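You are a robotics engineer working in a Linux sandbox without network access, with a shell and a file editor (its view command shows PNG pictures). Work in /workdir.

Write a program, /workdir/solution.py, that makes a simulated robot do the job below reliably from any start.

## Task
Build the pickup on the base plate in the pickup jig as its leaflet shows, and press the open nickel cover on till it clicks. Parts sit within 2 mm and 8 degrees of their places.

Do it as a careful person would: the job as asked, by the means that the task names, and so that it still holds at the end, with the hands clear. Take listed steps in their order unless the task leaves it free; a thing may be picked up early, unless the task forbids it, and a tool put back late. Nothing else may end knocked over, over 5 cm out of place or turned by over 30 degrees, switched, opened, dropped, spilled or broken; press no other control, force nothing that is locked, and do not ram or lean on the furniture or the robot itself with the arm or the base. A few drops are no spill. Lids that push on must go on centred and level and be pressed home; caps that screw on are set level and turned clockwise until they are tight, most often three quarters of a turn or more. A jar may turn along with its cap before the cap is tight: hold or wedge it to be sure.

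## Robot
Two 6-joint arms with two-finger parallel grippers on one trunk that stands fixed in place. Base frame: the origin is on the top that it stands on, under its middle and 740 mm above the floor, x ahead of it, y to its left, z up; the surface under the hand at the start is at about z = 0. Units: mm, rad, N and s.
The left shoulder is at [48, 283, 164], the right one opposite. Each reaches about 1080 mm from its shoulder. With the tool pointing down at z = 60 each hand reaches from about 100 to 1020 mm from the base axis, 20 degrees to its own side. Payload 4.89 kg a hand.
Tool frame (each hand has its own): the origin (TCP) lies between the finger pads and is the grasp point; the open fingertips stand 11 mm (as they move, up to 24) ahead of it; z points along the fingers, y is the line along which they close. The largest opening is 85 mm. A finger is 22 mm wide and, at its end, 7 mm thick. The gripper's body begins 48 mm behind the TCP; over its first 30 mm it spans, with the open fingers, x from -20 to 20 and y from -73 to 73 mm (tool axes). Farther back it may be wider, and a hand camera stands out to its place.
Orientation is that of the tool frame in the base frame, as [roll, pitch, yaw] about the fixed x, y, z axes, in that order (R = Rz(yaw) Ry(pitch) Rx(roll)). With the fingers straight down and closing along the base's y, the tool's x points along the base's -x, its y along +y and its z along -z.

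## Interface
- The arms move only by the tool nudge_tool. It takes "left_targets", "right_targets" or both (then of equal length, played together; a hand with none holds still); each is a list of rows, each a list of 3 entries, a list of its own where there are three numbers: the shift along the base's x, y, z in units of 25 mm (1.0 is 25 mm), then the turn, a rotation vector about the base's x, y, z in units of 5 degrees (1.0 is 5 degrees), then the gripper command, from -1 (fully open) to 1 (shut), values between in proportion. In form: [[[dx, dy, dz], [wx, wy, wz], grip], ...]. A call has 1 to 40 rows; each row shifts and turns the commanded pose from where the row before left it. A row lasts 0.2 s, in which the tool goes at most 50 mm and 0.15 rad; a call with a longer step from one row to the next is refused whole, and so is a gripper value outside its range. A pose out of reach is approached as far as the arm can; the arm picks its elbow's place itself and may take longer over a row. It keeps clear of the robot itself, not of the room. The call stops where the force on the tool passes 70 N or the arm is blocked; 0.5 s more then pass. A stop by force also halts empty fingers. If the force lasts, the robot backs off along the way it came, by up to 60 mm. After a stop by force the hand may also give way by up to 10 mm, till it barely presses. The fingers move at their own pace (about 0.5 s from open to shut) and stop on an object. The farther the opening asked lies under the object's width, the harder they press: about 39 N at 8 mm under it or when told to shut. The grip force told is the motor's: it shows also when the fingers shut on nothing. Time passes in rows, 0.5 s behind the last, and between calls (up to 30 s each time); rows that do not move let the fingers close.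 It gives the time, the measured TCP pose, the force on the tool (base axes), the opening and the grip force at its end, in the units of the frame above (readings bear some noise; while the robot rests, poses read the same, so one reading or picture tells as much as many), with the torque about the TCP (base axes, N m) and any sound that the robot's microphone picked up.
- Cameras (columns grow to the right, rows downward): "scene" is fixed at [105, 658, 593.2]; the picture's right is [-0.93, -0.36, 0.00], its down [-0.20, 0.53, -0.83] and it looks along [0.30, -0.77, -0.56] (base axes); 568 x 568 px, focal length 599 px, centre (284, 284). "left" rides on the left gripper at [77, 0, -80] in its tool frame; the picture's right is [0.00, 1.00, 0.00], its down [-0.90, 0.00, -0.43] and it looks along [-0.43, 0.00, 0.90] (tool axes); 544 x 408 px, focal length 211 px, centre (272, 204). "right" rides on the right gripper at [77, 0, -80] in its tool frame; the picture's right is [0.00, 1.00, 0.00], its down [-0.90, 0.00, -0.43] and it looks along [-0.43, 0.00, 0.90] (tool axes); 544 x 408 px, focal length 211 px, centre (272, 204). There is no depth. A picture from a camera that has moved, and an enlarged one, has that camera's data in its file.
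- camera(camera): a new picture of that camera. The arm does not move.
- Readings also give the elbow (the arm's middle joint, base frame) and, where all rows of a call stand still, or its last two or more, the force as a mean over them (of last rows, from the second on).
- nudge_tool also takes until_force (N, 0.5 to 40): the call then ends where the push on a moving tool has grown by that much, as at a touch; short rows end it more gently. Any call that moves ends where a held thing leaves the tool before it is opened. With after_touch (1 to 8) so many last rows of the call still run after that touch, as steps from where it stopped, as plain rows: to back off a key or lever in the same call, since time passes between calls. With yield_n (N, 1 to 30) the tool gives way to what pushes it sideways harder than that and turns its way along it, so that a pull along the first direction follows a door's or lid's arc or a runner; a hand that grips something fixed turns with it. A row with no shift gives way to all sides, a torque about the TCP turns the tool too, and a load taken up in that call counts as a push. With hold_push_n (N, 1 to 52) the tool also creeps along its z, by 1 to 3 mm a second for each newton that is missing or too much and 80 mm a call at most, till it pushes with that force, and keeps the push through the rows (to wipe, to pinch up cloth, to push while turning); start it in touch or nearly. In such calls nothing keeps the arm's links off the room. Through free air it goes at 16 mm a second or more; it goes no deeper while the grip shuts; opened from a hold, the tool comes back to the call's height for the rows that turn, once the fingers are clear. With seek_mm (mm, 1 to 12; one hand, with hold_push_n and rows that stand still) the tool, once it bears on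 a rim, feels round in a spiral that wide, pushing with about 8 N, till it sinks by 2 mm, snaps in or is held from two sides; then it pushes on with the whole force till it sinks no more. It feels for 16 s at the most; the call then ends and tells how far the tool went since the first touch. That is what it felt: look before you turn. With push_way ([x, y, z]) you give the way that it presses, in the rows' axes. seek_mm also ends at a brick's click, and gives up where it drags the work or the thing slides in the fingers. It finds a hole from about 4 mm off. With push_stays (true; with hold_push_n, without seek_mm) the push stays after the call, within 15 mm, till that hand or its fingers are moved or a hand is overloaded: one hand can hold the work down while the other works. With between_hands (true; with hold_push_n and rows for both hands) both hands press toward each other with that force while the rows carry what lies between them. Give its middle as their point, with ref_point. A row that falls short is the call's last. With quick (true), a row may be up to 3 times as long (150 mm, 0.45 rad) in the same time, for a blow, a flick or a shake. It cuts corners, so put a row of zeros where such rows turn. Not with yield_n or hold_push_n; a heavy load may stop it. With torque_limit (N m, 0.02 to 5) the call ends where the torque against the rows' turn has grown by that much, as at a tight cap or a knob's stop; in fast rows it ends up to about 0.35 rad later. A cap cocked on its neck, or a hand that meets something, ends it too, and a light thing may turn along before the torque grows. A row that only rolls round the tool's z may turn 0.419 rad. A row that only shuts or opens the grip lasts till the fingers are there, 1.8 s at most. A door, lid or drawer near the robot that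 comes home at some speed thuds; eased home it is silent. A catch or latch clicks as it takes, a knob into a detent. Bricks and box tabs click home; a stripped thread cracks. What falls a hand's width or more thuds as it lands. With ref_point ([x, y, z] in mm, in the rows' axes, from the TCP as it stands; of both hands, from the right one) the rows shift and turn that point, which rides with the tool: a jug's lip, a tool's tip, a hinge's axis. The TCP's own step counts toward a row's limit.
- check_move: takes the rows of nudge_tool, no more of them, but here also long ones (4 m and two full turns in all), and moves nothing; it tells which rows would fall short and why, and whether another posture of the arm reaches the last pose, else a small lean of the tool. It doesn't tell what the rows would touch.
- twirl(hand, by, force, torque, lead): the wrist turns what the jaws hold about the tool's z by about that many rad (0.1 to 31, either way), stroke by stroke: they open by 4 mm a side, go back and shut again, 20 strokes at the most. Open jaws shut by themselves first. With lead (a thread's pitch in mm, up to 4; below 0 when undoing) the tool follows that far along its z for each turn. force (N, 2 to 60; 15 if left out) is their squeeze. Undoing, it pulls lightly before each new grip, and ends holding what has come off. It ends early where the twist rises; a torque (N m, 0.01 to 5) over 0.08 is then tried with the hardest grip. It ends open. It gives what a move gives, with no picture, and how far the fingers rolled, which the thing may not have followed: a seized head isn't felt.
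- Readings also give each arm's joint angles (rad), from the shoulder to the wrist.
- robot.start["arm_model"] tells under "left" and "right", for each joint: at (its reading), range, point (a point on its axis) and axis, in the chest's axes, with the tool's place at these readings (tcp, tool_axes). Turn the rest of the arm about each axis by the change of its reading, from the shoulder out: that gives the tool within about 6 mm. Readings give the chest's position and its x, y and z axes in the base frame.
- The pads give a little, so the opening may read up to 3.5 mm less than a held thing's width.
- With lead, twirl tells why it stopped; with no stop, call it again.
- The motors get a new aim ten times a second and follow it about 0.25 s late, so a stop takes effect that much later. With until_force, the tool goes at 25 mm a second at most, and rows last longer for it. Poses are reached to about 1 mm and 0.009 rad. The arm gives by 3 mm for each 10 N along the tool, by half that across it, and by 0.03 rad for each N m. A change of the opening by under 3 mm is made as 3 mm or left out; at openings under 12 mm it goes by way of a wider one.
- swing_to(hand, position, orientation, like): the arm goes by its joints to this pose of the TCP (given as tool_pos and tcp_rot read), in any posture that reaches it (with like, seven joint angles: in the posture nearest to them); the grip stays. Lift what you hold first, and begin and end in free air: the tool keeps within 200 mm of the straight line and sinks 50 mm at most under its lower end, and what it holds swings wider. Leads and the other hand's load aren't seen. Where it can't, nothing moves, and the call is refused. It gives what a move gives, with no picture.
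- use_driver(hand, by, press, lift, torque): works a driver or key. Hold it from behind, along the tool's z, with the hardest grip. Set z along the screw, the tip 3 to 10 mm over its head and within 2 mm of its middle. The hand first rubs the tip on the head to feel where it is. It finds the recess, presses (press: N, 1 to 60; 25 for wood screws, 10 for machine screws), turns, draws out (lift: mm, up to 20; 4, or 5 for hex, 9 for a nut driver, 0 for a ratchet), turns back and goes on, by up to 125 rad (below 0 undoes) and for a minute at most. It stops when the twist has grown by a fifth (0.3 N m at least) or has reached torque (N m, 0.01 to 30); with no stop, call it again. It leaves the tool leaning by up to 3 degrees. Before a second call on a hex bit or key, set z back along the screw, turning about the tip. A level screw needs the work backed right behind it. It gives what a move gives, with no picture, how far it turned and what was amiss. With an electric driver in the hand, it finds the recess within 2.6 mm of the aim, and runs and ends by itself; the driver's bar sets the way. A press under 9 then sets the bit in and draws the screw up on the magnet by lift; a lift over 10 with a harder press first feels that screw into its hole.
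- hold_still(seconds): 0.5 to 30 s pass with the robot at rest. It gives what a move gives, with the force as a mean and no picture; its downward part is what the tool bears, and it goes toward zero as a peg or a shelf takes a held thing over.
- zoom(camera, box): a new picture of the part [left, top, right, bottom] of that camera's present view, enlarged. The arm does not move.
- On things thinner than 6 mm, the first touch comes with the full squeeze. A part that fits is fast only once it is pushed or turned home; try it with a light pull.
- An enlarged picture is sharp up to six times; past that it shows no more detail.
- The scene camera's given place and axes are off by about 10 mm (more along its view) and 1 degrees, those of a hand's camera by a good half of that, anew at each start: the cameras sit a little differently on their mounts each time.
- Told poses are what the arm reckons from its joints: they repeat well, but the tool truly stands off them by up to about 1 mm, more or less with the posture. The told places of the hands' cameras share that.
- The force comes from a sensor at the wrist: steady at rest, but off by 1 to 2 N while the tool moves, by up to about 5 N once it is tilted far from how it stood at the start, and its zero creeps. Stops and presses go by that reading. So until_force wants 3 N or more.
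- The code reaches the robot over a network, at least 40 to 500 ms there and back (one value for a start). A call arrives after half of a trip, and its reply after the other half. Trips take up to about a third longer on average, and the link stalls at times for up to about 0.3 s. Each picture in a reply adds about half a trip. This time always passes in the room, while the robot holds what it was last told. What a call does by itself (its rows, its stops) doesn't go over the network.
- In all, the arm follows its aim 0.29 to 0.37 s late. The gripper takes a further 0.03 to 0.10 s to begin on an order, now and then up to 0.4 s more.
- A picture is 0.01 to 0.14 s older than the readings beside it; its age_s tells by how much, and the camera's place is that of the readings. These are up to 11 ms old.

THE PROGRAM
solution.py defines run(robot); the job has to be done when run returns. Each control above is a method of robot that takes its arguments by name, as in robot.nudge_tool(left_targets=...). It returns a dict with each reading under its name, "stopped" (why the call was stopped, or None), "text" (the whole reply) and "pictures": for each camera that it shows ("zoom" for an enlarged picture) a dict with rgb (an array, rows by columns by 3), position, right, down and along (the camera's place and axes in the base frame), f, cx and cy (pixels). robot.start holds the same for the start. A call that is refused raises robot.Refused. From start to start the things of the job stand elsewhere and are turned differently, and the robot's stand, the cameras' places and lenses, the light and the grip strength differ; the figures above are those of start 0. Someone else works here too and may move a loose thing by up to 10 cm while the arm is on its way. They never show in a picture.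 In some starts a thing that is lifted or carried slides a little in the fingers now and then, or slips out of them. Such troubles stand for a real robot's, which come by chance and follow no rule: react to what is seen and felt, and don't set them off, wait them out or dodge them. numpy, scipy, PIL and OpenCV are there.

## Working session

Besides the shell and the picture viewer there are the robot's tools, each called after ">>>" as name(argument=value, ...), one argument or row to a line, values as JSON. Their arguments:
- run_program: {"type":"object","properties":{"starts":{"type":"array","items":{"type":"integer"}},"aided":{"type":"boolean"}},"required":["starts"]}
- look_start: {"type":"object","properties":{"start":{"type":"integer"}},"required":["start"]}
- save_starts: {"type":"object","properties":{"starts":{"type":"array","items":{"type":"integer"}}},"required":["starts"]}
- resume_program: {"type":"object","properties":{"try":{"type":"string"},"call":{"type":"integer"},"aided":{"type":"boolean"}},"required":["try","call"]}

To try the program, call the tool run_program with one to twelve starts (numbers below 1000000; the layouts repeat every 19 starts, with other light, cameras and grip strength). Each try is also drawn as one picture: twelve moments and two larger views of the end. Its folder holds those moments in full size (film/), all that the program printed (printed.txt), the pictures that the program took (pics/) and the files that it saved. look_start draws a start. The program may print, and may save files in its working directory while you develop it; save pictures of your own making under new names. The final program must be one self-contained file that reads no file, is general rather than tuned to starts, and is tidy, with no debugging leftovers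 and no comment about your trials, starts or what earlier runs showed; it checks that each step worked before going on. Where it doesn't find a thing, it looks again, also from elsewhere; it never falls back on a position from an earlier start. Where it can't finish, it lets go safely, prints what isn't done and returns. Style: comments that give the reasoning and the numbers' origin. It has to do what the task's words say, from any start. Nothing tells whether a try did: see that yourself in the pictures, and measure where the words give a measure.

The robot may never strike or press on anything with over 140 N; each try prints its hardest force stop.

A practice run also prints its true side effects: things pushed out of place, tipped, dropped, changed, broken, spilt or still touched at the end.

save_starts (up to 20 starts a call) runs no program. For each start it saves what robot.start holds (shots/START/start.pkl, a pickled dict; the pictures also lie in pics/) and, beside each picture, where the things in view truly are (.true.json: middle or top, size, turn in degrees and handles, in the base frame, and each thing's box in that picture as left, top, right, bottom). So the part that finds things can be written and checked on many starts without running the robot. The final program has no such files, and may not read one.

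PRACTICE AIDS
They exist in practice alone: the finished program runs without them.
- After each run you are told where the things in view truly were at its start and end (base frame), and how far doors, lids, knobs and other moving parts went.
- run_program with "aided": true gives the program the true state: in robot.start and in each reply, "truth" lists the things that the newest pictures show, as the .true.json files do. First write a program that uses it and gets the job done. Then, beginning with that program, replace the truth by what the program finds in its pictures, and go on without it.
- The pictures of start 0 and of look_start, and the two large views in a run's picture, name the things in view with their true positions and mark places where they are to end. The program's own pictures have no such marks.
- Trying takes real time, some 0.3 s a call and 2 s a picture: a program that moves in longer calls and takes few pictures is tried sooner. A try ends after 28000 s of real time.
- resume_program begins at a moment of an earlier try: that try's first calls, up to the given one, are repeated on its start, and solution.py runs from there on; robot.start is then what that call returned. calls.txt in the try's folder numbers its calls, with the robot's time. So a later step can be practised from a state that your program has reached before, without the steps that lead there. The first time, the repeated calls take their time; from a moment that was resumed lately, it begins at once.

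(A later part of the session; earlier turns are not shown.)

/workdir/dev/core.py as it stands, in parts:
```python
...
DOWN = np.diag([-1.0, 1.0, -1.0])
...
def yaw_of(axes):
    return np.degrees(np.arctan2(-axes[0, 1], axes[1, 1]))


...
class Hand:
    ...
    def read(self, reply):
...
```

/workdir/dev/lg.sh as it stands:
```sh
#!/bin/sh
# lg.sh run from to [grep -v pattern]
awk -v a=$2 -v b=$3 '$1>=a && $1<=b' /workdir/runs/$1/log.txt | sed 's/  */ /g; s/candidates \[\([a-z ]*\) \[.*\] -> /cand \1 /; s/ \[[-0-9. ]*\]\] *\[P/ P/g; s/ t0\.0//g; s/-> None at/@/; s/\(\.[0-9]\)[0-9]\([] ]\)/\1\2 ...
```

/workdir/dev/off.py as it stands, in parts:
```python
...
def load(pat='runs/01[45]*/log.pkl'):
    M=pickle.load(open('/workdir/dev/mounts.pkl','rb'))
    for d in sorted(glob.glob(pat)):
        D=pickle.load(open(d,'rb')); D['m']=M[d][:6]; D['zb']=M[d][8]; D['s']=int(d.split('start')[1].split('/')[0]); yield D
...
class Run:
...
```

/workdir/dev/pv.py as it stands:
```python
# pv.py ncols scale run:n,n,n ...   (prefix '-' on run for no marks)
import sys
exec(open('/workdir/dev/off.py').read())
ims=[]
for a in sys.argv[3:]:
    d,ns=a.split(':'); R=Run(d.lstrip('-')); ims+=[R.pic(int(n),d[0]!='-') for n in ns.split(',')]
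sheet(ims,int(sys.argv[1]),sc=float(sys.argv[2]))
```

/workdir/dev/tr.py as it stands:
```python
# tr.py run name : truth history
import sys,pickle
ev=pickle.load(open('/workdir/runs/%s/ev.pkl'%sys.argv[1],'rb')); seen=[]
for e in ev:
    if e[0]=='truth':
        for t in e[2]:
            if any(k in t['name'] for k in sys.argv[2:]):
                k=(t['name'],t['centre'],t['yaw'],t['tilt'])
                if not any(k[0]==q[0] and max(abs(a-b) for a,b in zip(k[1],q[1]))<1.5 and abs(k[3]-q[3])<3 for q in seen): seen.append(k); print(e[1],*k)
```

View /workdir/runs/029_start0/film.png

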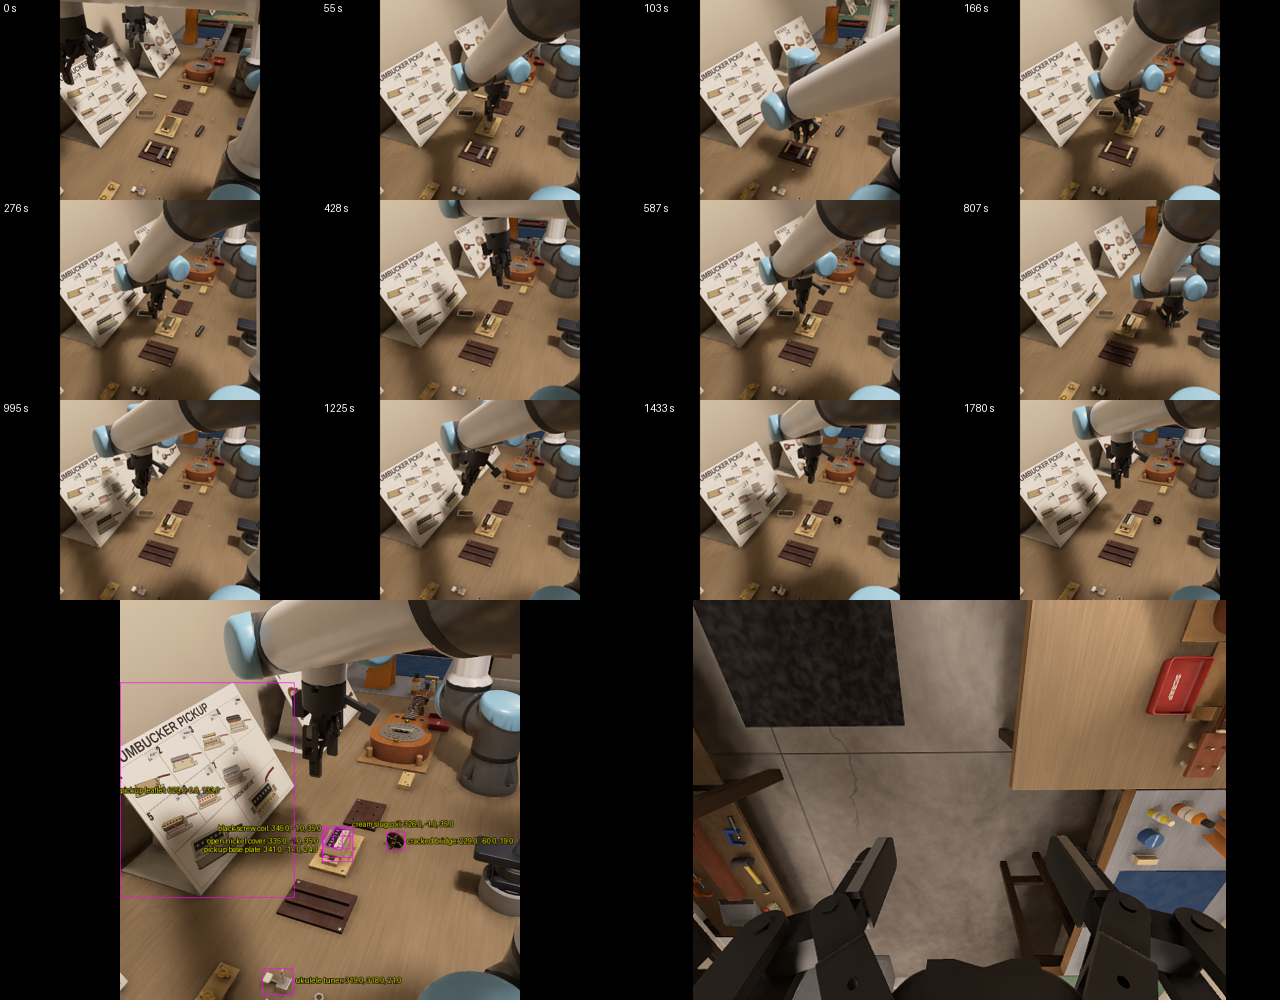

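```bash
cd /workdir && dev/lg.sh 029_start0 41 100 "cand\|match\|grips"; echo; dev/lg.sh 029_start0 467 600 "cand"; python3 dev/tr.py 029_start0 slug | awk '$1>500'|head -40
```

```text
 41 tie_to_fingers [] -> True d[-0.9 0.1 0.0] s0.79
 41 > attempt [magnet(0, 0)] t=65
 41 > survey [] t=65
 63 confirm [magnet P(303.3 158.9 17.6 y-4.0 s0.90) [323.2 146.1 365.3]] -> [magnet P(304.6 159.3 17.6 y-2.7 s0.58) V61] m0.9 P(304.6 159.1 18.9 y-2.6 t4.2 s0.81)
 64 > grasp [G(90,0,0) P(304.6 159.3 17.6 y-2.7 s0.58)] t=98
 67 open_to [21.5] @ [305.1 159.4 95.1] F [0.2 -0.5 0.2] w 20.0 q 0.0 
 69 lower [[305.7 157.9 50.6]] -> -0.0 at [305.6 158.7 50.6] F [-0.2 0.1 0.3] w 20.0 q 0.1 
 72 lower [[305.5 158.0 37.2]] -> 0.5 at [305.6 158.5 37.8] F [-0.1 0.2 0.6] w 20.0 q 0.2 STOP
 73 open_to [8.0] @ [305.7 158.5 38.2] F [0.0 0.2 0.1] w 12.5 q 15.8 
 74 take -> G(90,0,0)
 74 > put [magnet(0, 0)] t=115
 86 line_up [magnet(0, 0)] @ [332.4 0.2 55.3] F [0.0 0.3 -0.1] w 12.5 q 15.8 
 87 lower [[332.5 0.3 47.6] 6 0.7] -> 2.6 at [332.5 0.0 50.3] F [-0.1 0.3 0.6] w 12.5 q 15.6 STOP
 87 press [magnet 50.1] -> True
 88 open_to [20.5] @ [332.5 0.0 50.3] F [-0.1 0.4 0.0] w 20.8 q 0.1 
 93 seated [magnet(0, 0) V93] -> False
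 93 > attempt [magnet(0, 0)] t=144
 99 confirm [magnet P(331.4 1.3 33.6 y-0.0 s0.87) [333.1 1.9 365.0]] -> [magnet P(331.8 0.6 30.6 y-0.1 t4.6 s0.88) V97] m0.8 P(331.8 0.6 30.6 y-0.1 t4.6 s0.88)
 100 > grasp [G(90,0,0) P(331.8 0.6 30.6 y-0.1 t4.6 s0.88)] t=151

 467 match plate's near rim d[0.0 -0.3 0.0] s0.8 fit P(334.3 -0.2 25.6 y-0.2 s0.85)
 467 match cream coil d[-0.6 0.0 0.0] s0.7 fit P(324.9 0.2 40.6 y0.2 s0.80)
 467 match slug top d[0.1 0.4 0.0] s0.8 fit P(325.0 15.6 43.6 y0.2 s0.93)
 467 seated [slug(0, np.float64(15.0)) V467] -> True
 467 > attempt [slug(0, np.float64(25.0))] t=664
 471 confirm [slug P(286.6 -105.2 13.6 y-0.0 s0.73) [304.4 -110.6 364.2]] -> None m0.4 P(287.3 -104.9 20.3 y-0.0 s0.34)
 475 confirm [slug P(338.6 -120.2 13.6 y-0.0 s0.73) [304.4 -110.6 364.2]] -> None m0.3 P(339.3 -119.1 12.5 y-0.0 s0.44)
 479 confirm [slug P(326.6 -18.2 13.6 y-0.0 s0.72) [304.6 32.7 364.4]] -> None m0.5 P(325.0 -14.8 46.4 y-0.0 s0.75)
 483 confirm [slug P(298.6 -153.7 13.6 y-0.0 s0.70) [304.4 -110.6 364.2]] -> None m0.2 P(299.2 -152.9 12.3 y-0.0 s0.44)
 487 confirm [slug P(298.6 -119.7 13.6 y-0.0 s0.68) [304.4 -110.6 364.2]] -> None m0.3 P(299.1 -119.1 20.9 y-0.0 s0.45)
 491 confirm [slug P(326.1 3.2 13.6 y-0.0 s0.68) [304.6 32.7 364.4]] -> None m0.5 P(324.8 6.2 47.8 y-0.0 s0.56)
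 495 confirm [slug P(346.1 30.7 13.6 y-0.0 s0.68) [304.6 32.7 364.4]] -> None m0.4 P(344.1 31.8 39.2 y-0.0 s0.18)
 499 confirm [slug P(304.1 236.7 13.6 y-0.0 s0.67) [305.0 175.0 365.6]] -> [slug P(305.3 236.2 15.7 y-0.0 s0.76) V497] m0.7 P(305.3 236.2 15.7 y-0.0 s0.76)
 499 grips [slug P(305.3 236.2 15.7 y-0.0 s0.76) V497 6.0] -> [G(0,0,6) G(15,0,6) G(30,0,6) G(-15,0,6) G(45,0,6) G(-30,0,6) G(60,0,6) G(-45,0,6)]
 500 > grasp [G(0,0,6) P(305.3 236.2 15.7 y-0.0 s0.76)] t=699
 503 open_to [13.8] @ [311.4 236.2 94.7] F [-0.1 0.2 0.1] w 12.8 q 0.0 
 504 match slug d[-0.7 -0.3 0.0] s0.9 fit P(304.6 235.9 15.7 y-0.0 s0.97)
 505 lower [[310.6 235.9 48.6]] -> -0.8 at [310.1 236.0 47.8] F [0.2 0.5 0.1] w 12.8 q 0.0 
 506 match slug d[0.1 -0.1 0.0] s0.9 fit P(304.7 235.8 15.7 y-0.0 s0.77)
 508 lower [[310.7 235.8 34.6]] -> -0.2 at [310.7 236.1 34.4] F [0.0 0.5 0.4] w 12.8 q 0.0 
 509 open_to [0.3] @ [312.0 235.3 36.4] F [0.7 -1.4 6.8] w 0.0 q 31.5 
 509 X grasp Lost('the fingers did not close on the slug')
 509 X take Lost('the fingers did not close on the slug')
 510 open_to [8.0] @ [311.5 235.5 35.9] F [-0.2 0.4 0.0] w 8.0 q 0.1 
 515 match plate's near rim d[0.0 1.2 0.0] s0.8 fit P(334.4 0.3 25.6 y-0.2 s0.74)
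 515 match cream coil d[0.0 0.3 0.0] s0.8 fit P(325.0 0.5 40.6 y0.2 s0.82)
 515 match slug top d[-0.7 -1.6 0.0] s0.38
 515 seated [slug(0, np.float64(25.0)) V515] -> False
 515 > attempt [slug(0, np.float64(25.0))] t=720
 521 confirm [slug P(305.9 383.4 13.6 y-0.0 s0.69) [313.8 215.3 364.5]] -> None m0.6 P(305.2 369.1 42.9 y-0.0 s0.44)
 525 confirm [slug P(261.9 190.4 13.6 y-0.0 s0.66) [313.8 215.3 364.5]] -> None m0.4 P(262.5 190.7 48.6 y-0.0 s0.30)
 529 confirm [slug P(317.4 325.4 13.6 y-0.0 s0.64) [313.8 215.3 364.5]] -> None m0.5 P(313.0 320.9 17.8 y-0.0 s0.44)
 533 confirm [slug P(304.9 328.4 13.6 y-0.0 s0.63) [313.8 215.3 364.5]] -> None m0.6 P(305.1 318.3 43.8 y-0.0 s0.56)
 537 confirm [tumbled slug P(308.4 227.4 2.0 y22.5 s0.69) [313.8 215.3 364.5]] -> [tumbled slug P(309.0 227.3 2.0 y22.7 s0.75) V535] m0.8 P(309.1 227.1 3.8 y22.6 t6.2 s0.80)
 537 > turn_over [tumbled slug P(309.0 227.3 2.0 y22.7 s0.75) V535] t=750
 537 > survey [] t=750
 555 free_spot [170] -> [[[174.4 -59.6 -0.3] -75.9] [[174.4 -69.6 -0.3] -76.5] [[204.4 -49.6 -0.3] -87.2] [[194.4 0.3 -0.3] -84.6] [[194.4 -9.6 -0.3] -85.4] [[194.4 10.3 -0.3] -83.8] [[194.4
 556 grips [tumbled slug P(309.0 227.3 2.0 y22.7 s0.75) V535 0.0] -> [G(-90,0,0) G(90,0,0) G(-90,-12,-7) G(-90,12,7) G(90,12,7) G(90,-12,-7) G(-90,-24,-7) G(90,22,7)]
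 557 > grasp [G(-90,0,0) P(309.0 227.3 2.0 y22.7 s0.75)] t=772
 560 open_to [13.8] @ [309.0 227.2 95.3] F [-0.2 -0.1 0.1] w 14.0 q 0.0 
 561 match tumbled slug d[1.0 0.9 0.0] s0.9 fit P(310.0 228.2 2.0 y22.9 s0.96)
 562 lower [[310.0 228.2 37.4]] -> 0.5 at [310.5 229.1 38.0] F [-0.1 0.5 0.3] w 14.0 q 0.0 
 563 match tumbled slug d[0.1 -0.4 0.0] s0.9 fit P(310.2 227.7 2.0 y22.6 s0.94)
 565 lower [[310.2 227.7 23.0]] -> 0.8 at [311.2 228.1 23.9] F [-0.2 0.3 0.8] w 14.0 q 0.0 STOP
 566 open_to [0.3] @ [311.2 228.1 23.9] F [0.0 0.3 0.7] w 4.5 q 35.6 
 567 take -> G(-90,0,0)
 567 > set_down [[174.4 -59.6 -0.3] R(y-75.9) 4.0] t=790
 571 lower [[174.4 -59.6 43.5]] -> -0.2 at [174.8 -60.0 43.3] F [-0.2 0.4 0.2] w 4.5 q 35.2 
 572 lower [[174.4 -59.6 21.5] 3.0 0.8] -> 2.3 at [174.9 -60.2 23.9] F [0.0 0.6 1.0] w 4.5 q 35.8 STOP
 573 open_to [8.5] @ [174.9 -60.2 24.0] F [0.3 0.5 0.5] w 8.0 q 0.1 
 578 match plate's near rim d[0.3 0.6 0.0] s0.8 fit P(334.7 0.4 25.6 y-0.2 s0.78)
 578 match cream coil d[0.3 0.0 0.0] s0.8 fit P(325.3 0.5 40.6 y0.2 s0.76)
 578 match slug top d[0.1 -0.6 0.0] s0.38
 578 seated [slug(0, np.float64(25.0)) V578] -> False
 578 > attempt [slug(0, np.float64(25.0))] t=814
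 584 confirm [slug P(327.9 -30.6 13.6 y-0.0 s0.82) [293.5 -27.3 364.2]] -> None m0.4 P(324.2 -29.4 41.3 y-0.0 s0.38)
 588 confirm [slug P(328.4 -13.6 13.6 y-0.0 s0.82) [293.5 -27.3 364.2]] -> None m0.6 P(325.3 -14.3 47.2 y-0.0 s0.68)
 592 confirm [slug P(327.4 20.3 13.6 y-0.0 s0.78) [293.5 -27.3 364.2]] -> None m0.6 P(324.7 15.8 45.7 y-0.0 s0.63)
 596 confirm [slug P(339.9 -30.6 13.6 y-0.0 s0.77) [382.3 -26.1 364.8]] -> None m0.4 P(344.0 -29.5 43.2 y-0.0 s0.44)
 600 confirm [slug P(350.9 -200.1 13.6 y-0.0 s0.77) [382.5 -169.5 364.0]] -> None m0.4 P(351.6 -201.0 12.4 y-0.0 s0.46)
509 pole slug [308.0, 232.0, 7.0] 96.0 28
510 pole slug [311.0, 226.0, 2.0] 23.0 90
567 pole slug [312.0, 227.0, 11.0] 22.0 90
568 pole slug [312.0, 227.0, 75.0] 22.0 90
570 pole slug [175.0, -62.0, 75.0] 14.0 90
571 pole slug [175.0, -62.0, 23.0] 14.0 90
572 pole slug [175.0, -62.0, 3.0] 14.0 90
1077 pole slug [176.0, -62.0, 11.0] -166.0 90
1080 pole slug [436.0, -109.0, 74.0] 166.0 90
1081 pole slug [436.0, -109.0, 22.0] 166.0 90
1082 pole slug [435.0, -110.0, 4.0] 166.0 90
1083 pole slug [436.0, -110.0, 2.0] 167.0 90
1104 pole slug [435.0, -109.0, 11.0] 168.0 90
1105 pole slug [435.0, -109.0, 78.0] 168.0 90
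1107 pole slug [430.0, -127.0, 76.0] 92.0 4
1108 pole slug [431.0, -127.0, 27.0] 92.0 4
1109 pole slug [431.0, -127.0, 7.0] 92.0 4
1110 pole slug [431.0, -127.0, 7.0] 92.0 0
1132 pole slug [431.0, -127.0, 15.0] 92.0 2
1133 pole slug [431.0, -126.0, 70.0] 92.0 2
1135 pole slug [356.0, 25.0, 69.0] 92.0 1
1137 pole slug [355.0, 25.0, 64.0] 92.0 1
1140 pole slug [324.0, 24.0, 56.0] 93.0 1
1141 pole slug [325.0, 24.0, 50.0] 93.0 1
1142 pole slug [326.0, 24.0, 44.0] 93.0 1
1143 pole slug [325.0, 24.0, 38.0] 93.0 1
```

```bash
cd /workdir && dev/lg.sh 029_start0 74 128 "cand\|grips\|open_to\|lower" | head -50; grep -n "cand" runs/029_start0/log.txt | awk '$2>578 && $2<600' | cut -c1-300; grep "confirm \[tumbled" runs/029_start0/log.txt runs/029_start8/log.txt | sed 's/.*log.txt://; s/\[[-0-9. ]*\]\] ->/ /' | awk '{print}' | grep -v "None m0.[0-5]" | cut -c1-210
```

```text
 74 take -> G(90,0,0)
 74 > put [magnet(0, 0)] t=115
 78 match magnet d[0.6 -0.3 0.0] s0.8 fit P(334.4 -29.7 74.2 y179.9 t0.3 s0.73)
 80 match magnet d[0.3 0.0 0.0] s0.7 fit P(333.3 -28.8 48.5 y179.7 t0.2 s0.72)
 81 match plate d[0.9 0.6 0.0] s0.45
 86 line_up [magnet(0, 0)] @ [332.4 0.2 55.3] F [0.0 0.3 -0.1] w 12.5 q 15.8 
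 87 press [magnet 50.1] -> True
 93 match plate d[-0.6 0.3 0.0] s0.8 fit P(333.8 0.8 25.6 y-0.3 s0.93)
 93 match magnet d[-1.5 -0.9 0.0] s0.8 fit P(332.6 -0.0 29.6 y-0.4 s0.77)
 93 seated [magnet(0, 0) V93] -> False
 93 > attempt [magnet(0, 0)] t=144
 99 confirm [magnet P(331.4 1.3 33.6 y-0.0 s0.87) [333.1 1.9 365.0]] -> [magnet P(331.8 0.6 30.6 y-0.1 t4.6 s0.88) V97] m0.8 P(331.8 0.6 30.6 y-0.1 t4.6 s0.88)
 100 > grasp [G(90,0,0) P(331.8 0.6 30.6 y-0.1 t4.6 s0.88)] t=151
 104 match magnet d[1.5 -1.8 0.0] s0.9 fit P(333.2 -1.1 30.6 y-0.4 t4.6 s0.67)
 106 match magnet d[-0.3 0.0 0.0] s0.9 fit P(333.0 -1.0 30.6 y-0.4 t4.6 s0.73)
 110 take -> G(90,0,0)
 110 > put [magnet(0, 0)] t=168
 114 match magnet d[0.6 -0.3 0.0] s0.7 fit P(334.0 -29.4 75.3 y179.9 t1.0 s0.74)
 116 match magnet d[0.3 0.0 0.0] s0.7 fit P(333.7 -28.7 48.3 y179.8 t0.8 s0.75)
 117 match plate d[1.2 0.6 0.0] s0.5 fit P(335.0 1.0 25.6 y-0.8 s0.62)
 121 line_up [magnet(0, 0)] @ [333.1 1.2 54.0] F [-0.3 0.2 -0.1] w 12.5 q 15.9 
 122 press [magnet 49.1] -> True
 128 match plate d[-1.2 0.0 0.0] s0.8 fit P(333.9 0.9 25.6 y-0.3 s0.85)
 128 match magnet d[-0.3 -0.9 0.0] s0.8 fit P(333.5 -0.1 29.6 y-0.3 s0.62)
 128 seated [magnet(0, 0) V128] -> True
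 128 > attempt [spacer(-12.6, 0)] t=195
437: 580  candidates [slug [[[175.00 -60.10 -0.36] V580]]] -> []
438: 580  candidates [tumbled slug [[[175.00 -60.10 -0.36] V580]]] -> []
439: 580  candidates [slug [[[414.43 -289.68 -0.36] V539] [[414.43 -49.68 -0.36] V541] [[414.43 190.32 -0.36] V543] [[264.43 190.32 -0.36] V545] [[264.43 -49.68 -0.36] V547] [[264.43 -289.68 -0.36] V549] [[114.43 -289.68 -0.36] V551] [[114.43 -49.68 -0.36] V553]]] -> [[P(327.93 -30.68 13.64 y-0.0 t0
 537  confirm [tumbled slug P(308.40 227.40 2.08 y22.5 t0.0 s0.69)   [tumbled slug P(309.04 227.39 2.08 y22.7 t0.0 s0.75) V535] m0.81 P(309.13 227.18 3.81 y22.6 t6.2 s0.80)
 676  confirm [tumbled slug P(322.93 318.82 2.08 y-82.5 t0.0 s0.64)   None m0.62 P(321.75 318.46 5.89 y79.7 t2.2 s0.42)
 798  confirm [tumbled slug P(322.73 377.40 2.08 y82.5 t0.0 s0.66)   None m0.67 P(322.01 372.65 5.66 y83.4 t16.8 s0.56)
 806  confirm [tumbled slug P(332.73 -42.10 2.08 y-82.5 t0.0 s0.65)   None m0.60 P(333.53 -40.97 17.20 y-90.9 t4.7 s0.40)
 842  confirm [tumbled slug P(363.23 -357.10 2.08 y82.5 t0.0 s0.60)   [tumbled slug P(365.71 -349.32 16.08 y90.5 t0.0 s0.59) V840] m0.60 P(365.59 -349.30 15.70 y90.1 t3.5 s0.62)
 913  confirm [tumbled slug P(233.40 -37.40 2.08 y-7.5 t0.0 s0.65)   [tumbled slug P(233.90 -41.06 16.08 y-10.3 t0.0 s0.55) V911] m0.76 P(233.99 -40.98 16.69 y-9.2 t2.0 s0.62)
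1047  confirm [tumbled slug P(174.23 -60.60 2.08 y7.5 t45.8 s0.73)   [tumbled slug P(174.41 -60.22 2.08 y14.1 t0.0 s0.76) V1045] m0.71 P(174.42 -60.20 3.54 y13.9 t0.4 s0.96)
1094  confirm [tumbled slug P(434.70 -108.70 2.08 y-22.5 t0.0 s0.61)   [tumbled slug P(434.51 -108.26 2.08 y-13.3 t0.0 s0.70) V1092] m0.70 P(434.50 -108.54 3.85 y-14.7 t6.8 s0.77)
 485  confirm [tumbled slug P(372.54 3.42 2.50 y-7.5 t45.8 s0.76)   [tumbled slug P(373.06 2.21 7.75 y-3.2 t42.4 s0.76) V483] m0.73 P(373.06 2.21 7.75 y-3.2 t42.4 s0.76)
 542  confirm [tumbled slug P(345.00 -31.30 2.50 y82.5 t0.0 s0.73)   [tumbled slug P(345.44 -31.77 2.50 y87.5 t0.0 s0.78) V540] m0.63 P(345.40 -31.78 2.65 y87.4 t0.4 s0.78)
 642  confirm [tumbled slug P(309.90 -20.10 2.50 y-7.5 t0.0 s0.67)   [tumbled slug P(309.83 -21.07 4.52 y-3.9 t8.4 s0.85) V640] m0.79 P(309.83 -21.07 4.52 y-3.9 t8.4 s0.85)
 699  confirm [tumbled slug P(316.10 -20.50 2.50 y-7.5 t0.0 s0.78)   [tumbled slug P(315.91 -21.42 2.50 y-3.7 t0.0 s0.97) V697] m0.80 P(315.87 -21.42 2.79 y-3.6 t0.9 s1.00)
 746  confirm [tumbled slug P(176.20 -98.40 2.50 y7.5 t0.0 s0.65)   [tumbled slug P(176.34 -98.55 2.50 y11.4 t0.0 s0.97) V744] m0.75 P(176.33 -98.52 2.46 y11.3 t1.0 s0.98)
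 859  confirm [tumbled slug P(344.57 -31.54 2.50 y82.5 t0.0 s0.74)   [tumbled slug P(345.40 -31.83 2.50 y86.9 t0.0 s0.75) V857] m0.64 P(345.32 -31.87 2.99 y86.0 t0.1 s0.74)
 955  confirm [tumbled slug P(345.10 -31.40 2.50 y82.5 t0.0 s0.71)   [tumbled slug P(345.29 -31.89 2.50 y90.6 t0.0 s0.51) V953] m0.62 P(345.28 -31.99 4.00 y89.0 t0.1 s0.68)
1055  confirm [tumbled slug P(345.10 -31.50 2.50 y82.5 t0.0 s0.66)   [tumbled slug P(345.54 -31.81 2.50 y86.4 t0.0 s0.74) V1053] m0.61 P(345.73 -31.73 1.83 y87.3 t1.8 s0.71)
1155  confirm [tumbled slug P(345.50 -31.40 2.50 y82.5 t0.0 s0.67)   [tumbled slug P(345.37 -31.68 2.50 y87.6 t0.0 s0.68) V1153] m0.62 P(345.31 -31.79 3.20 y86.6 t0.9 s0.79)
1255  confirm [tumbled slug P(345.30 -31.60 2.50 y82.5 t0.0 s0.66)   [tumbled slug P(345.57 -31.57 2.50 y87.0 t0.0 s0.67) V1253] m0.64 P(345.44 -31.52 2.33 y87.7 t3.3 s0.69)
1355  confirm [tumbled slug P(345.20 -31.20 2.50 y82.5 t0.0 s0.67)   [tumbled slug P(345.47 -31.63 2.50 y87.3 t0.0 s0.76) V1353] m0.60 P(345.54 -31.62 2.44 y87.2 t1.5 s0.71)
1451  confirm [tumbled slug P(345.30 -31.30 2.50 y82.5 t0.0 s0.65)   [tumbled slug P(345.45 -31.80 2.50 y88.1 t0.0 s0.76) V1449] m0.64 P(345.33 -31.87 3.06 y87.5 t0.1 s0.76)
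1547  confirm [tumbled slug P(344.90 -31.90 2.50 y82.5 t0.0 s0.66)   [tumbled slug P(345.56 -31.84 2.50 y87.8 t0.0 s0.70) V1545] m0.60 P(345.46 -31.91 3.06 y87.4 t0.3 s0.78)
1647  confirm [tumbled slug P(345.40 -31.90 2.50 y82.5 t0.0 s0.65)   [tumbled slug P(345.25 -31.93 2.50 y87.6 t0.0 s0.49) V1645] m0.61 P(345.22 -31.95 3.75 y87.5 t0.2 s0.78)
1747  confirm [tumbled slug P(345.30 -31.30 2.50 y82.5 t0.0 s0.68)   [tumbled slug P(345.42 -31.69 2.50 y88.0 t0.0 s0.77) V1745] m0.60 P(345.35 -31.71 2.88 y87.8 t1.8 s0.72)
1847  confirm [tumbled slug P(345.20 -31.40 2.50 y82.5 t0.0 s0.66)   [tumbled slug P(345.23 -31.75 2.50 y86.7 t0.0 s0.73) V1845] m0.62 P(345.33 -31.71 2.11 y87.2 t0.8 s0.66)
1943  confirm [tumbled slug P(345.00 -31.70 2.50 y82.5 t0.0 s0.66)   [tumbled slug P(345.46 -31.70 2.50 y88.0 t0.0 s0.73) V1941] m0.59 P(345.40 -31.74 2.94 y87.4 t0.5 s0.79)
```

```bash
cd /workdir && python3 dev/pv.py 3 0.9 029_start0:80,81,580,840 029_start8:540,744
```

```text
(no output)
```

View /workdir/pics/a.png

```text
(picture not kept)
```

```bash
cd /workdir && grep "attempt\|X grasp\|X take\|!!\|turn_over\|park\|> grasp" runs/029_start8/log.txt | awk '$1<1000' | sed 's/  */ /g' | cut -c1-130; python3 dev/tr.py 029_start8 slug | awk '$1>480 && $1<860 && $6+0<20'|head -40
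```

```text
 41 > attempt [magnet(0, 0)] t=59
 64 > grasp [G(-90,0,0) P(307.55 52.46 18.06 y0.0 t0.0 s0.78)] t=88
 91 > attempt [spacer(-12.6, 0)] t=124
 96 > grasp [G(180,0,-10) P(278.66 50.44 18.06 y-0.3 t0.0 s0.93)] t=136
 124 > attempt [spacer(12.6, 0)] t=179
 129 > grasp [G(180,0,10) P(362.60 50.71 18.06 y-0.3 t0.0 s0.74)] t=183
 156 > attempt [black coil(9, 0)] t=226
 165 > grasp [G(0,0,0) P(473.14 -240.20 11.06 y-43.4 t0.0 s0.67)] t=244
 179 > park [0] t=263
 190 > attempt [black coil(9, 0)] t=283
 197 > grasp [G(0,0,0) P(224.24 -66.69 11.06 y-56.9 t0.0 s0.93)] t=290
 227 > attempt [cream coil(-9, 0)] t=328
 232 > grasp [G(0,0,0) P(461.05 -29.47 11.06 y56.2 t0.0 s0.83)] t=340
 259 > attempt [slug(0, np.float64(-25.0))] t=375
 282 > grasp [G(0,0,6) P(389.89 -199.12 14.06 y-0.0 t0.0 s0.71)] t=401
 307 > attempt [slug(0, np.float64(-15.0))] t=430
 312 > grasp [G(-15,0,6) P(244.36 -167.73 14.06 y-0.0 t0.0 s0.64)] t=433
 340 > attempt [slug(0, np.float64(-5.0))] t=466
 345 > grasp [G(30,0,6) P(403.17 13.10 14.06 y-0.0 t0.0 s0.51)] t=470
 371 > attempt [slug(0, np.float64(5.0))] t=500
 376 > grasp [G(-15,0,6) P(256.60 -134.60 14.06 y-0.0 t0.0 s0.93)] t=503
 401 > attempt [slug(0, np.float64(15.0))] t=532
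 485 > turn_over [tumbled slug P(373.06 2.21 7.75 y-3.2 t42.4 s0.76) V483] t=648
 505 > grasp [G(90,0,0) P(373.06 2.21 7.75 y-3.2 t42.4 s0.76)] t=667
 514 X grasp Lost('the fingers did not close on the tumbled slug')
 514 X take Lost('the fingers did not close on the tumbled slug')
 514 X turn_over Lost('the fingers did not close on the tumbled slug')
 520 > attempt [slug(0, np.float64(15.0))] t=690
 542 > turn_over [tumbled slug P(345.44 -31.77 2.50 y87.5 t0.0 s0.78) V540] t=714
 562 > grasp [G(-90,0,0) P(345.44 -31.77 2.50 y87.5 t0.0 s0.78)] t=733
 571 > grasp [G(90,0,0) P(345.44 -31.77 2.50 y87.5 t0.0 s0.78)] t=744
 581 > grasp [G(-90,12,7) P(345.44 -31.77 2.50 y87.5 t0.0 s0.78)] t=759
 591 > grasp [G(-90,-12,-7) P(345.44 -31.77 2.50 y87.5 t0.0 s0.78)] t=774
 601 > grasp [G(90,-12,-7) P(345.44 -31.77 2.50 y87.5 t0.0 s0.78)] t=784
 610 X take Lost('the fingers found no room round the tumbled slug')
 610 X turn_over Lost('the fingers found no room round the tumbled slug')
 616 > attempt [slug(0, np.float64(15.0))] t=810
 642 > turn_over [tumbled slug P(309.83 -21.07 4.52 y-3.9 t8.4 s0.85) V640] t=838
 662 > grasp [G(90,0,0) P(309.83 -21.07 4.52 y-3.9 t8.4 s0.85)] t=857
 671 X grasp Lost('the fingers did not close on the tumbled slug')
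 671 X take Lost('the fingers did not close on the tumbled slug')
 671 X turn_over Lost('the fingers did not close on the tumbled slug')
 677 > attempt [slug(0, np.float64(15.0))] t=881
 699 > turn_over [tumbled slug P(315.91 -21.42 2.50 y-3.7 t0.0 s0.97) V697] t=905
 719 > grasp [G(90,0,0) P(315.91 -21.42 2.50 y-3.7 t0.0 s0.97)] t=924
 740 > attempt [slug(0, np.float64(15.0))] t=965
 746 > turn_over [tumbled slug P(176.34 -98.55 2.50 y11.4 t0.0 s0.97) V744] t=975
 746 > grasp [G(-90,-65,-9) P(176.34 -98.55 2.50 y11.4 t0.0 s0.97)] t=975
 767 > attempt [slug(0, np.float64(15.0))] t=1014
 774 > grasp [G(0,0,6) P(178.45 -115.33 14.06 y-0.0 t0.0 s0.69)] t=1020
 799 > attempt [slug(0, np.float64(25.0))] t=1049
 859 > turn_over [tumbled slug P(345.40 -31.83 2.50 y86.9 t0.0 s0.75) V857] t=1138
 879 > grasp [G(-90,0,0) P(345.40 -31.83 2.50 y86.9 t0.0 s0.75)] t=1157
 888 > grasp [G(90,0,0) P(345.40 -31.83 2.50 y86.9 t0.0 s0.75)] t=1168
 898 > grasp [G(-90,12,7) P(345.40 -31.83 2.50 y86.9 t0.0 s0.75)] t=1183
 908 > grasp [G(-90,-12,-7) P(345.40 -31.83 2.50 y86.9 t0.0 s0.75)] t=1197
 918 > grasp [G(90,-12,-7) P(345.40 -31.83 2.50 y86.9 t0.0 s0.75)] t=1208
 927 X take Lost('the fingers found no room round the tumbled slug')
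 927 X turn_over Lost('the fingers found no room round the tumbled slug')
 933 > attempt [slug(0, np.float64(25.0))] t=1233
 955 > turn_over [tumbled slug P(345.29 -31.89 2.50 y90.6 t0.0 s0.51) V953] t=1257
 975 > grasp [G(-90,0,0) P(345.29 -31.89 2.50 y90.6 t0.0 s0.51)] t=1275
 984 > grasp [G(90,0,0) P(345.29 -31.89 2.50 y90.6 t0.0 s0.51)] t=1286
 994 > grasp [G(-90,12,7) P(345.29 -31.89 2.50 y90.6 t0.0 s0.51)] t=1301
514 pole slug [345.0, -32.0, 2.0] 88.0 90
671 pole slug [312.0, -22.0, 2.0] -3.0 90
672 pole slug [315.0, -22.0, 2.0] -3.0 90
729 pole slug [315.0, -22.0, 11.0] -4.0 90
734 pole slug [176.0, -99.0, 3.0] -168.0 90
756 pole slug [175.0, -99.0, 11.0] -164.0 89
761 pole slug [179.0, -117.0, 7.0] -153.0 4
762 pole slug [178.0, -116.0, 7.0] -153.0 0
784 pole slug [178.0, -117.0, 15.0] -153.0 2
```

```bash
cd /workdir && dev/lg.sh 029_start8 165 180 "cand\|grips\|open_to"; cat > /tmp/t.py <<'E'
exec(open('/workdir/dev/off.py').read())
for d in ('029_start0','029_start8'):
  R=Run(d); last=None
  for e in R.ev:
    if e[0]=='state' and e[2]['held'] and e[2]['held']!=last and e[1]<480:
        last=e[2]['held']; print(e[1],e[2]['todo'][0],np.array(last[0]),round(yaw_of(DOWN@np.array(last[1])),1),end=' | ')
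  print()
E
python3 /tmp/t.py; grep -A12 "^ *81 " runs/029_start0/calls.txt | head -8 | cut -c1-300; python3 dev/tr.py 029_start0 magnet
```

```text
 165 > grasp [G(0,0,0) P(473.1 -240.2 11.0 y-43.4 s0.67)] t=244
 169 match black coil d[-0.3 -1.5 0.0] s0.9 fit P(473.0 -241.7 11.0 y-43.4 s0.99)
 170 lower [[473.0 -241.7 36.7]] -> -1.1 at [473.2 -241.3 35.6] F [-0.3 -0.4 0.6] w 77.3 q 0.1 
 171 match black coil d[0.3 -0.3 0.0] s0.9 fit P(473.2 -242.0 11.0 y-43.3 s0.95)
 173 lower [[473.2 -242.0 18.9]] -> 0.2 at [472.6 -242.3 19.2] F [-0.2 -0.4 0.5] w 77.3 q 0.0 
 175 take -> G(0,0,0)
 175 > put [black coil(9, 0)] t=259
 179 match black coil d[-2.7 0.0 0.0] s0.6 fit P(372.0 -98.7 86.6 y-0.7 t0.3 s0.91)
 179 check_hold [black coil] -> False
 179 put -> False
 179 > park [0] t=263
 179 free_spot [0] -> [[[225.4 -69.2 0.0] -56.4] [[225.4 -59.2 0.0] -55.7] [[225.4 -49.2 0.0] -55.0] [[215.4 -79.2 0.0] -57.9] [[215.4 -69.2 0.0] -57.3] [[215.4 -59.2 0.0] -56.7] [[215.4 -49
 180 > set_down [[225.4 -69.2 0.0] R(y-56.4)] t=263
73 0 [ 0.42  0.   20.56] -90.0 | 78 0 [ 0.17  0.78 20.56] -89.9 | 80 0 [ 0.2   1.06 20.53] -90.2 | 109 0 [ 0.72  0.   19.43] -90.0 | 114 0 [ 0.1   0.63 19.53] -89.9 | 116 0 [ 0.2   1.03 19.54] -90.0 | 142 1 [-9.87  0.   15.46] 0.0 | 147 1 [-10.2   -0.    15.48] 0.2 | 149 1 [-10.53  -0.    15.55] 0.3 | 174 2 [ 9.76 -0.   15.81] 0.0 | 179 2 [ 9.15  0.   15.72] -0.2 | 181 2 [ 9.27 -0.   15.77] -0.2 | 210 3 [-1.23  0.    8.86] -0.0 | 215 3 [-1.2 -0.2  8.6] -0.4 | 218 3 [-0.64  0.08  8.6 ] -0.4 | 245 4 [-0.54 -0.    8.96] -0.0 | 250 4 [-1.12  0.07  8.7 ] -0.2 | 253 4 [-0.95  0.11  8.55] -0.3 | 297 5 [ 6.19  0.   18.77] -0.0 | 302 5 [ 6.36  0.1  18.77] -0.0 | 304 5 [ 6.45  0.08 18.77] -0.0 | 327 6 [ 5.49  0.   18.06] 0.0 | 332 6 [ 5.44  0.61 18.07] 0.0 | 334 6 [ 5.67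  0.95 18.07] 0.0 | 344 6 [ 5.6   0.68 18.06] 0.0 | 367 7 [ 6.11 -0.   19.56] 15.0 | 372 7 [ 6.41 -0.66 19.56] 15.0 | 374 7 [ 6.46 -0.97 19.56] 15.0 | 399 8 [ 5.69 -0.   19.04] 15.0 | 404 8 [ 6.25 -0.58 19.04] 15.0 | 406 8 [ 6.17 -0.48 19.04] 15.0 | 450 9 [ 5.89  0.   19.37] 0.0 | 455 9 [ 5.59 -0.21 19.37] 0.0 | 457 9 [ 5.56 -0.22 19.36] 0.0 | 
73 0 [ 0.26  0.   20.04] 90.0 | 78 0 [-0.08 -0.26 20.05] 89.7 | 80 0 [-0.2  -0.41 20.06] 89.8 | 105 1 [-10.46  -0.    15.66] 180.0 | 110 1 [-9.52  0.   15.61] 179.0 | 112 1 [-9.53  0.   15.53] 179.1 | 138 2 [ 9.73 -0.   16.2 ] -180.0 | 143 2 [10.99  0.   16.11] 179.4 | 145 2 [10.58  0.   16.09] 179.4 | 174 3 [-0.28  0.    8.44] 0.0 | 206 3 [-0.11 -0.    8.14] -0.0 | 211 3 [0.03 0.1  7.78] -0.3 | 214 3 [0.11 0.5  7.58] -0.3 | 241 4 [-0.66 -0.    8.94] 0.0 | 246 4 [-0.01 -0.27  8.65] 0.0 | 249 4 [0.15 0.22 8.46] -0.1 | 291 5 [ 5.65 -0.   19.15] -0.0 | 296 5 [ 6.55 -0.14 19.15] -0.0 | 298 5 [ 5.99  0.09 19.15] -0.0 | 321 6 [ 6.23  0.   18.64] 15.0 | 326 6 [ 6.46  0.75 18.64] 15.0 | 328 6 [ 6.37  0.57 18.64] 15.0 | 354 7 [ 7.07 -0.   18.71] -30.0 | 359 7 [ 7.59 -0.21 18.71] -30.0 | 361 7 [ 7.01 -0.22 18.71] -30.0 | 385 8 [ 6.12  0.   18.62] 15.0 | 390 8 [ 6.61  0.14 18.63] 15.0 | 392 8 [ 6.2   0.11 18.63] 15.0 | 
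81 125.5 s zoom
82 127.3 s nudge_tool
83 129.0 s nudge_tool
84 130.2 s nudge_tool
85 131.4 s nudge_tool
86 132.6 s nudge_tool
87 135.9 s nudge_tool
88 137.2 s nudge_tool
1 bar magnet [306.0, 158.0, 16.0] -92.0 0
74 bar magnet [307.0, 158.0, 24.0] -92.0 0
75 bar magnet [306.0, 158.0, 73.0] -92.0 0
77 bar magnet [334.0, -31.0, 73.0] 90.0 0
79 bar magnet [333.0, -30.0, 47.0] 90.0 0
82 bar magnet [333.0, -1.0, 39.0] 90.0 0
83 bar magnet [333.0, -1.0, 33.0] 90.0 0
87 bar magnet [334.0, -1.0, 28.0] 90.0 1
110 bar magnet [334.0, -1.0, 36.0] 90.0 0
111 bar magnet [334.0, 0.0, 72.0] 90.0 0
115 bar magnet [333.0, -31.0, 45.0] -90.0 0
1175 bar magnet [336.0, -2.0, 28.0] -90.0 0
```

```bash
cd /workdir && cat > /tmp/t.py <<'E'
exec(open('/workdir/dev/off.py').read())
import os
rows=[]; ims=[]
for D in load():
    print(D['s'], [ (k if isinstance(k,str) else type(k)) for k in D], len(D['log']), [type(x) for x in D['log'][0]] if not isinstance(D['log'][0],dict) else list(D['log'][0])); break
print([l.get('tag',None) if isinstance(l,dict) else l[0] for l in D['log']])
E
python3 /tmp/t.py; cat dev/collect.py | head -60; ls runs | tr '\n' ' '
```

```text
19 ['log', 'truth', 'start', 'J', 'm', 'zb', 's'] 46 ['tag', 'pic', 'pos', 'axes', 'side', 'truth', 'w']
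['wide', 'wide', 'scene', 'jig', 'cal', 'cal', 'cal', 'cal', 'cal', 'cal', 'cal', 'cal', 'cal', 'survey', 'survey', 'survey', 'survey', 'survey', 'survey', 'survey', 'survey', 'survey', 'top bar magnet', 'near bar magnet', 'top maple spacer', 'near maple spacer', 'top maple spacer', 'near maple spacer', 'top cream slug coil', 'near cream slug coil', 'top black screw coil', 'near black screw coil', 'top pole slug', 'near pole slug', 'top pole slug', 'near pole slug', 'top pole slug', 'near pole slug', 'top pole slug', 'near pole slug', 'top pole slug', 'near pole slug', 'top pole slug', 'near pole slug', 'top open nickel cover', 'near open nickel cover']


import pickle
JY=[0,500,0,50,100,-100,0,-50,-100,50,0,0,0,-100,0,0,0,-50,-100]
def run(robot):
    log=[]; truth={}
    def note(r):
        for t in r.get('truth') or []:
            truth[(t['name'],tuple(np.round(np.array(t['centre'])/3)))]=t
    note(robot.start)
    H={s:Hand(robot,s) for s in ('left','right')}
    def keep(tag,h,r,key='zoom'):
        note(r); log.append(dict(tag=tag,pic=r['pictures'][key],pos=h.pos,axes=h.axes,side=h.side,truth=r.get('truth'),w=h.width))
    def look(tag,h,p,span): h.look(p,span); keep(tag,h,h.last)
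    try:
        for s,h in H.items():
            if not h.move(h.keep_off(np.array([330,h.pos[1],400]),330)): print('park',s,h.pos,h.stopped)
        for s,h in H.items(): keep('wide',h,robot.camera(camera=s),s)
        keep('scene',h,robot.camera(camera='scene'),'scene')
        sp=[t['centre'] for t in truth.values() if t['name']=='maple spacer']
        J=np.array([334 if max(c[0] for c in sp)>335 else 284, round((np.mean([c[1] for c in sp])-150)/50)*50, 26.])
        print('J',J)
        h,o=sorted(H.values(),key=lambda h:abs(np.linalg.norm(J[:2]-h.base)-580)+(h.side=='right')); sg=1 if h.side=='left' else -1
        if not o.move([-190,-sg*850,400],tool_axes(-sg*90)): print('park2',o.pos,o.stopped)
        def go(p,R):
            if not h.move(p,R): print('short',np.round(p),np.round(h.pos),round(yaw_of(R)),h.stopped)
        def over(p,z,k=1):
            if not h.overlook(p,[*(J+k*(p-J))[:2],z]): print('short over',np.round(p),np.round(h.pos),h.stopped)
        over(J,340); look('jig',h,J,345)
        a0=h.heading(J); print('heading',a0)
        for yaw,pitch,roll,dx,dy,dz in ((0,0,0,70,0,55),(0,0,0,0,0,130),(0,0,0,0,0,55),(0,-25,0,0,0,60),(0,0,22,20,0,60),(0,0,-22,20,0,60),(-90,0,0,20,0,55),(90,0,0,20,0,55),(180,0,0,20,0,55)):
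            R=tool_axes(yaw,pitch,roll)
            if abs(wrap(yaw-a0))>160: continue
            p=J+about_z(yaw)@[dx,dy,0]-R[:,2]*dz
            go(p,R); look('cal',h,J,120)
        go([J[0],J[1],260],tool_axes(0))
        for i,x in enumerate((J[0]+130,J[0]-20,J[0]-170)):
            for y in (-240,0,240)[::1-2*(i%2)]:
                over([x,J[1]+y,0],360,.6); look('survey',h,[x,J[1]+y,0],345)
        seen=[]
        for t in list(truth.values()):
            n=t['name']; c=np.array(t['centre'])
            if n not in ('pole slug','black screw coil','cream slug coil','open nickel cover','bar magnet','maple spacer'): continue
            if any(np.linalg.norm(c-q)<6 for q in seen): continue
            seen.append(c)
            yaw=0 if n=='pole slug' else wrap(t['yaw']+(0 if n=='bar magnet' else 90),180)
            top=c+[0,0,t['size'][2]/2]
            go([*h.aim[:2],max(h.aim[2],120)],h.aim_axes); over(c,280,.8); look('top '+n,h,c,160)
            R=tool_axes(yaw)
            if np.linalg.norm(c[:2]-h.base)<265: continue
            go([c[0],c[1],120],R); go(top+[0,0,30],R); look('near '+n,h,c,110 if n!='pole slug' else 40)
        go([*h.aim[:2],150],h.aim_axes)
    finally:
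        pickle.dump(dict(log=log,truth=list(truth.values()),start=robot.start['pictures'],J=J),open('log.pkl','wb')); print(' '*2500)
002_start10 003_start0 004_start0 005_start0 006_start0 007_start0 008_start0 009_start0 010_start0 011_start0 012_start1 012_start9 013_start1 014_start19 014_start20 014_start21 014_start22 014_start23 014_start24 014_start25 014_start26 014_start27 014_start28 015_start29 015_start30 015_start31 015_start32 015_start33 015_start34 015_start35 015_start36 015_start37 015_start39 015_start42 015_start47 016_start0 016_start2 016_start3 017_start0 018_start10 018_start2 018_start3 018_start4 018_start5 018_start6 018_start7 018_start9 019_start5 020_start5 021_start1 021_start11 021_start12 021_start13 021_start14 021_start15 021_start16 021_start17 021_start18 021_start8 022_start1 023_start1 024_start1 025_start1 026_start1 027_start1 028_start1 029_start0 029_start8 
```

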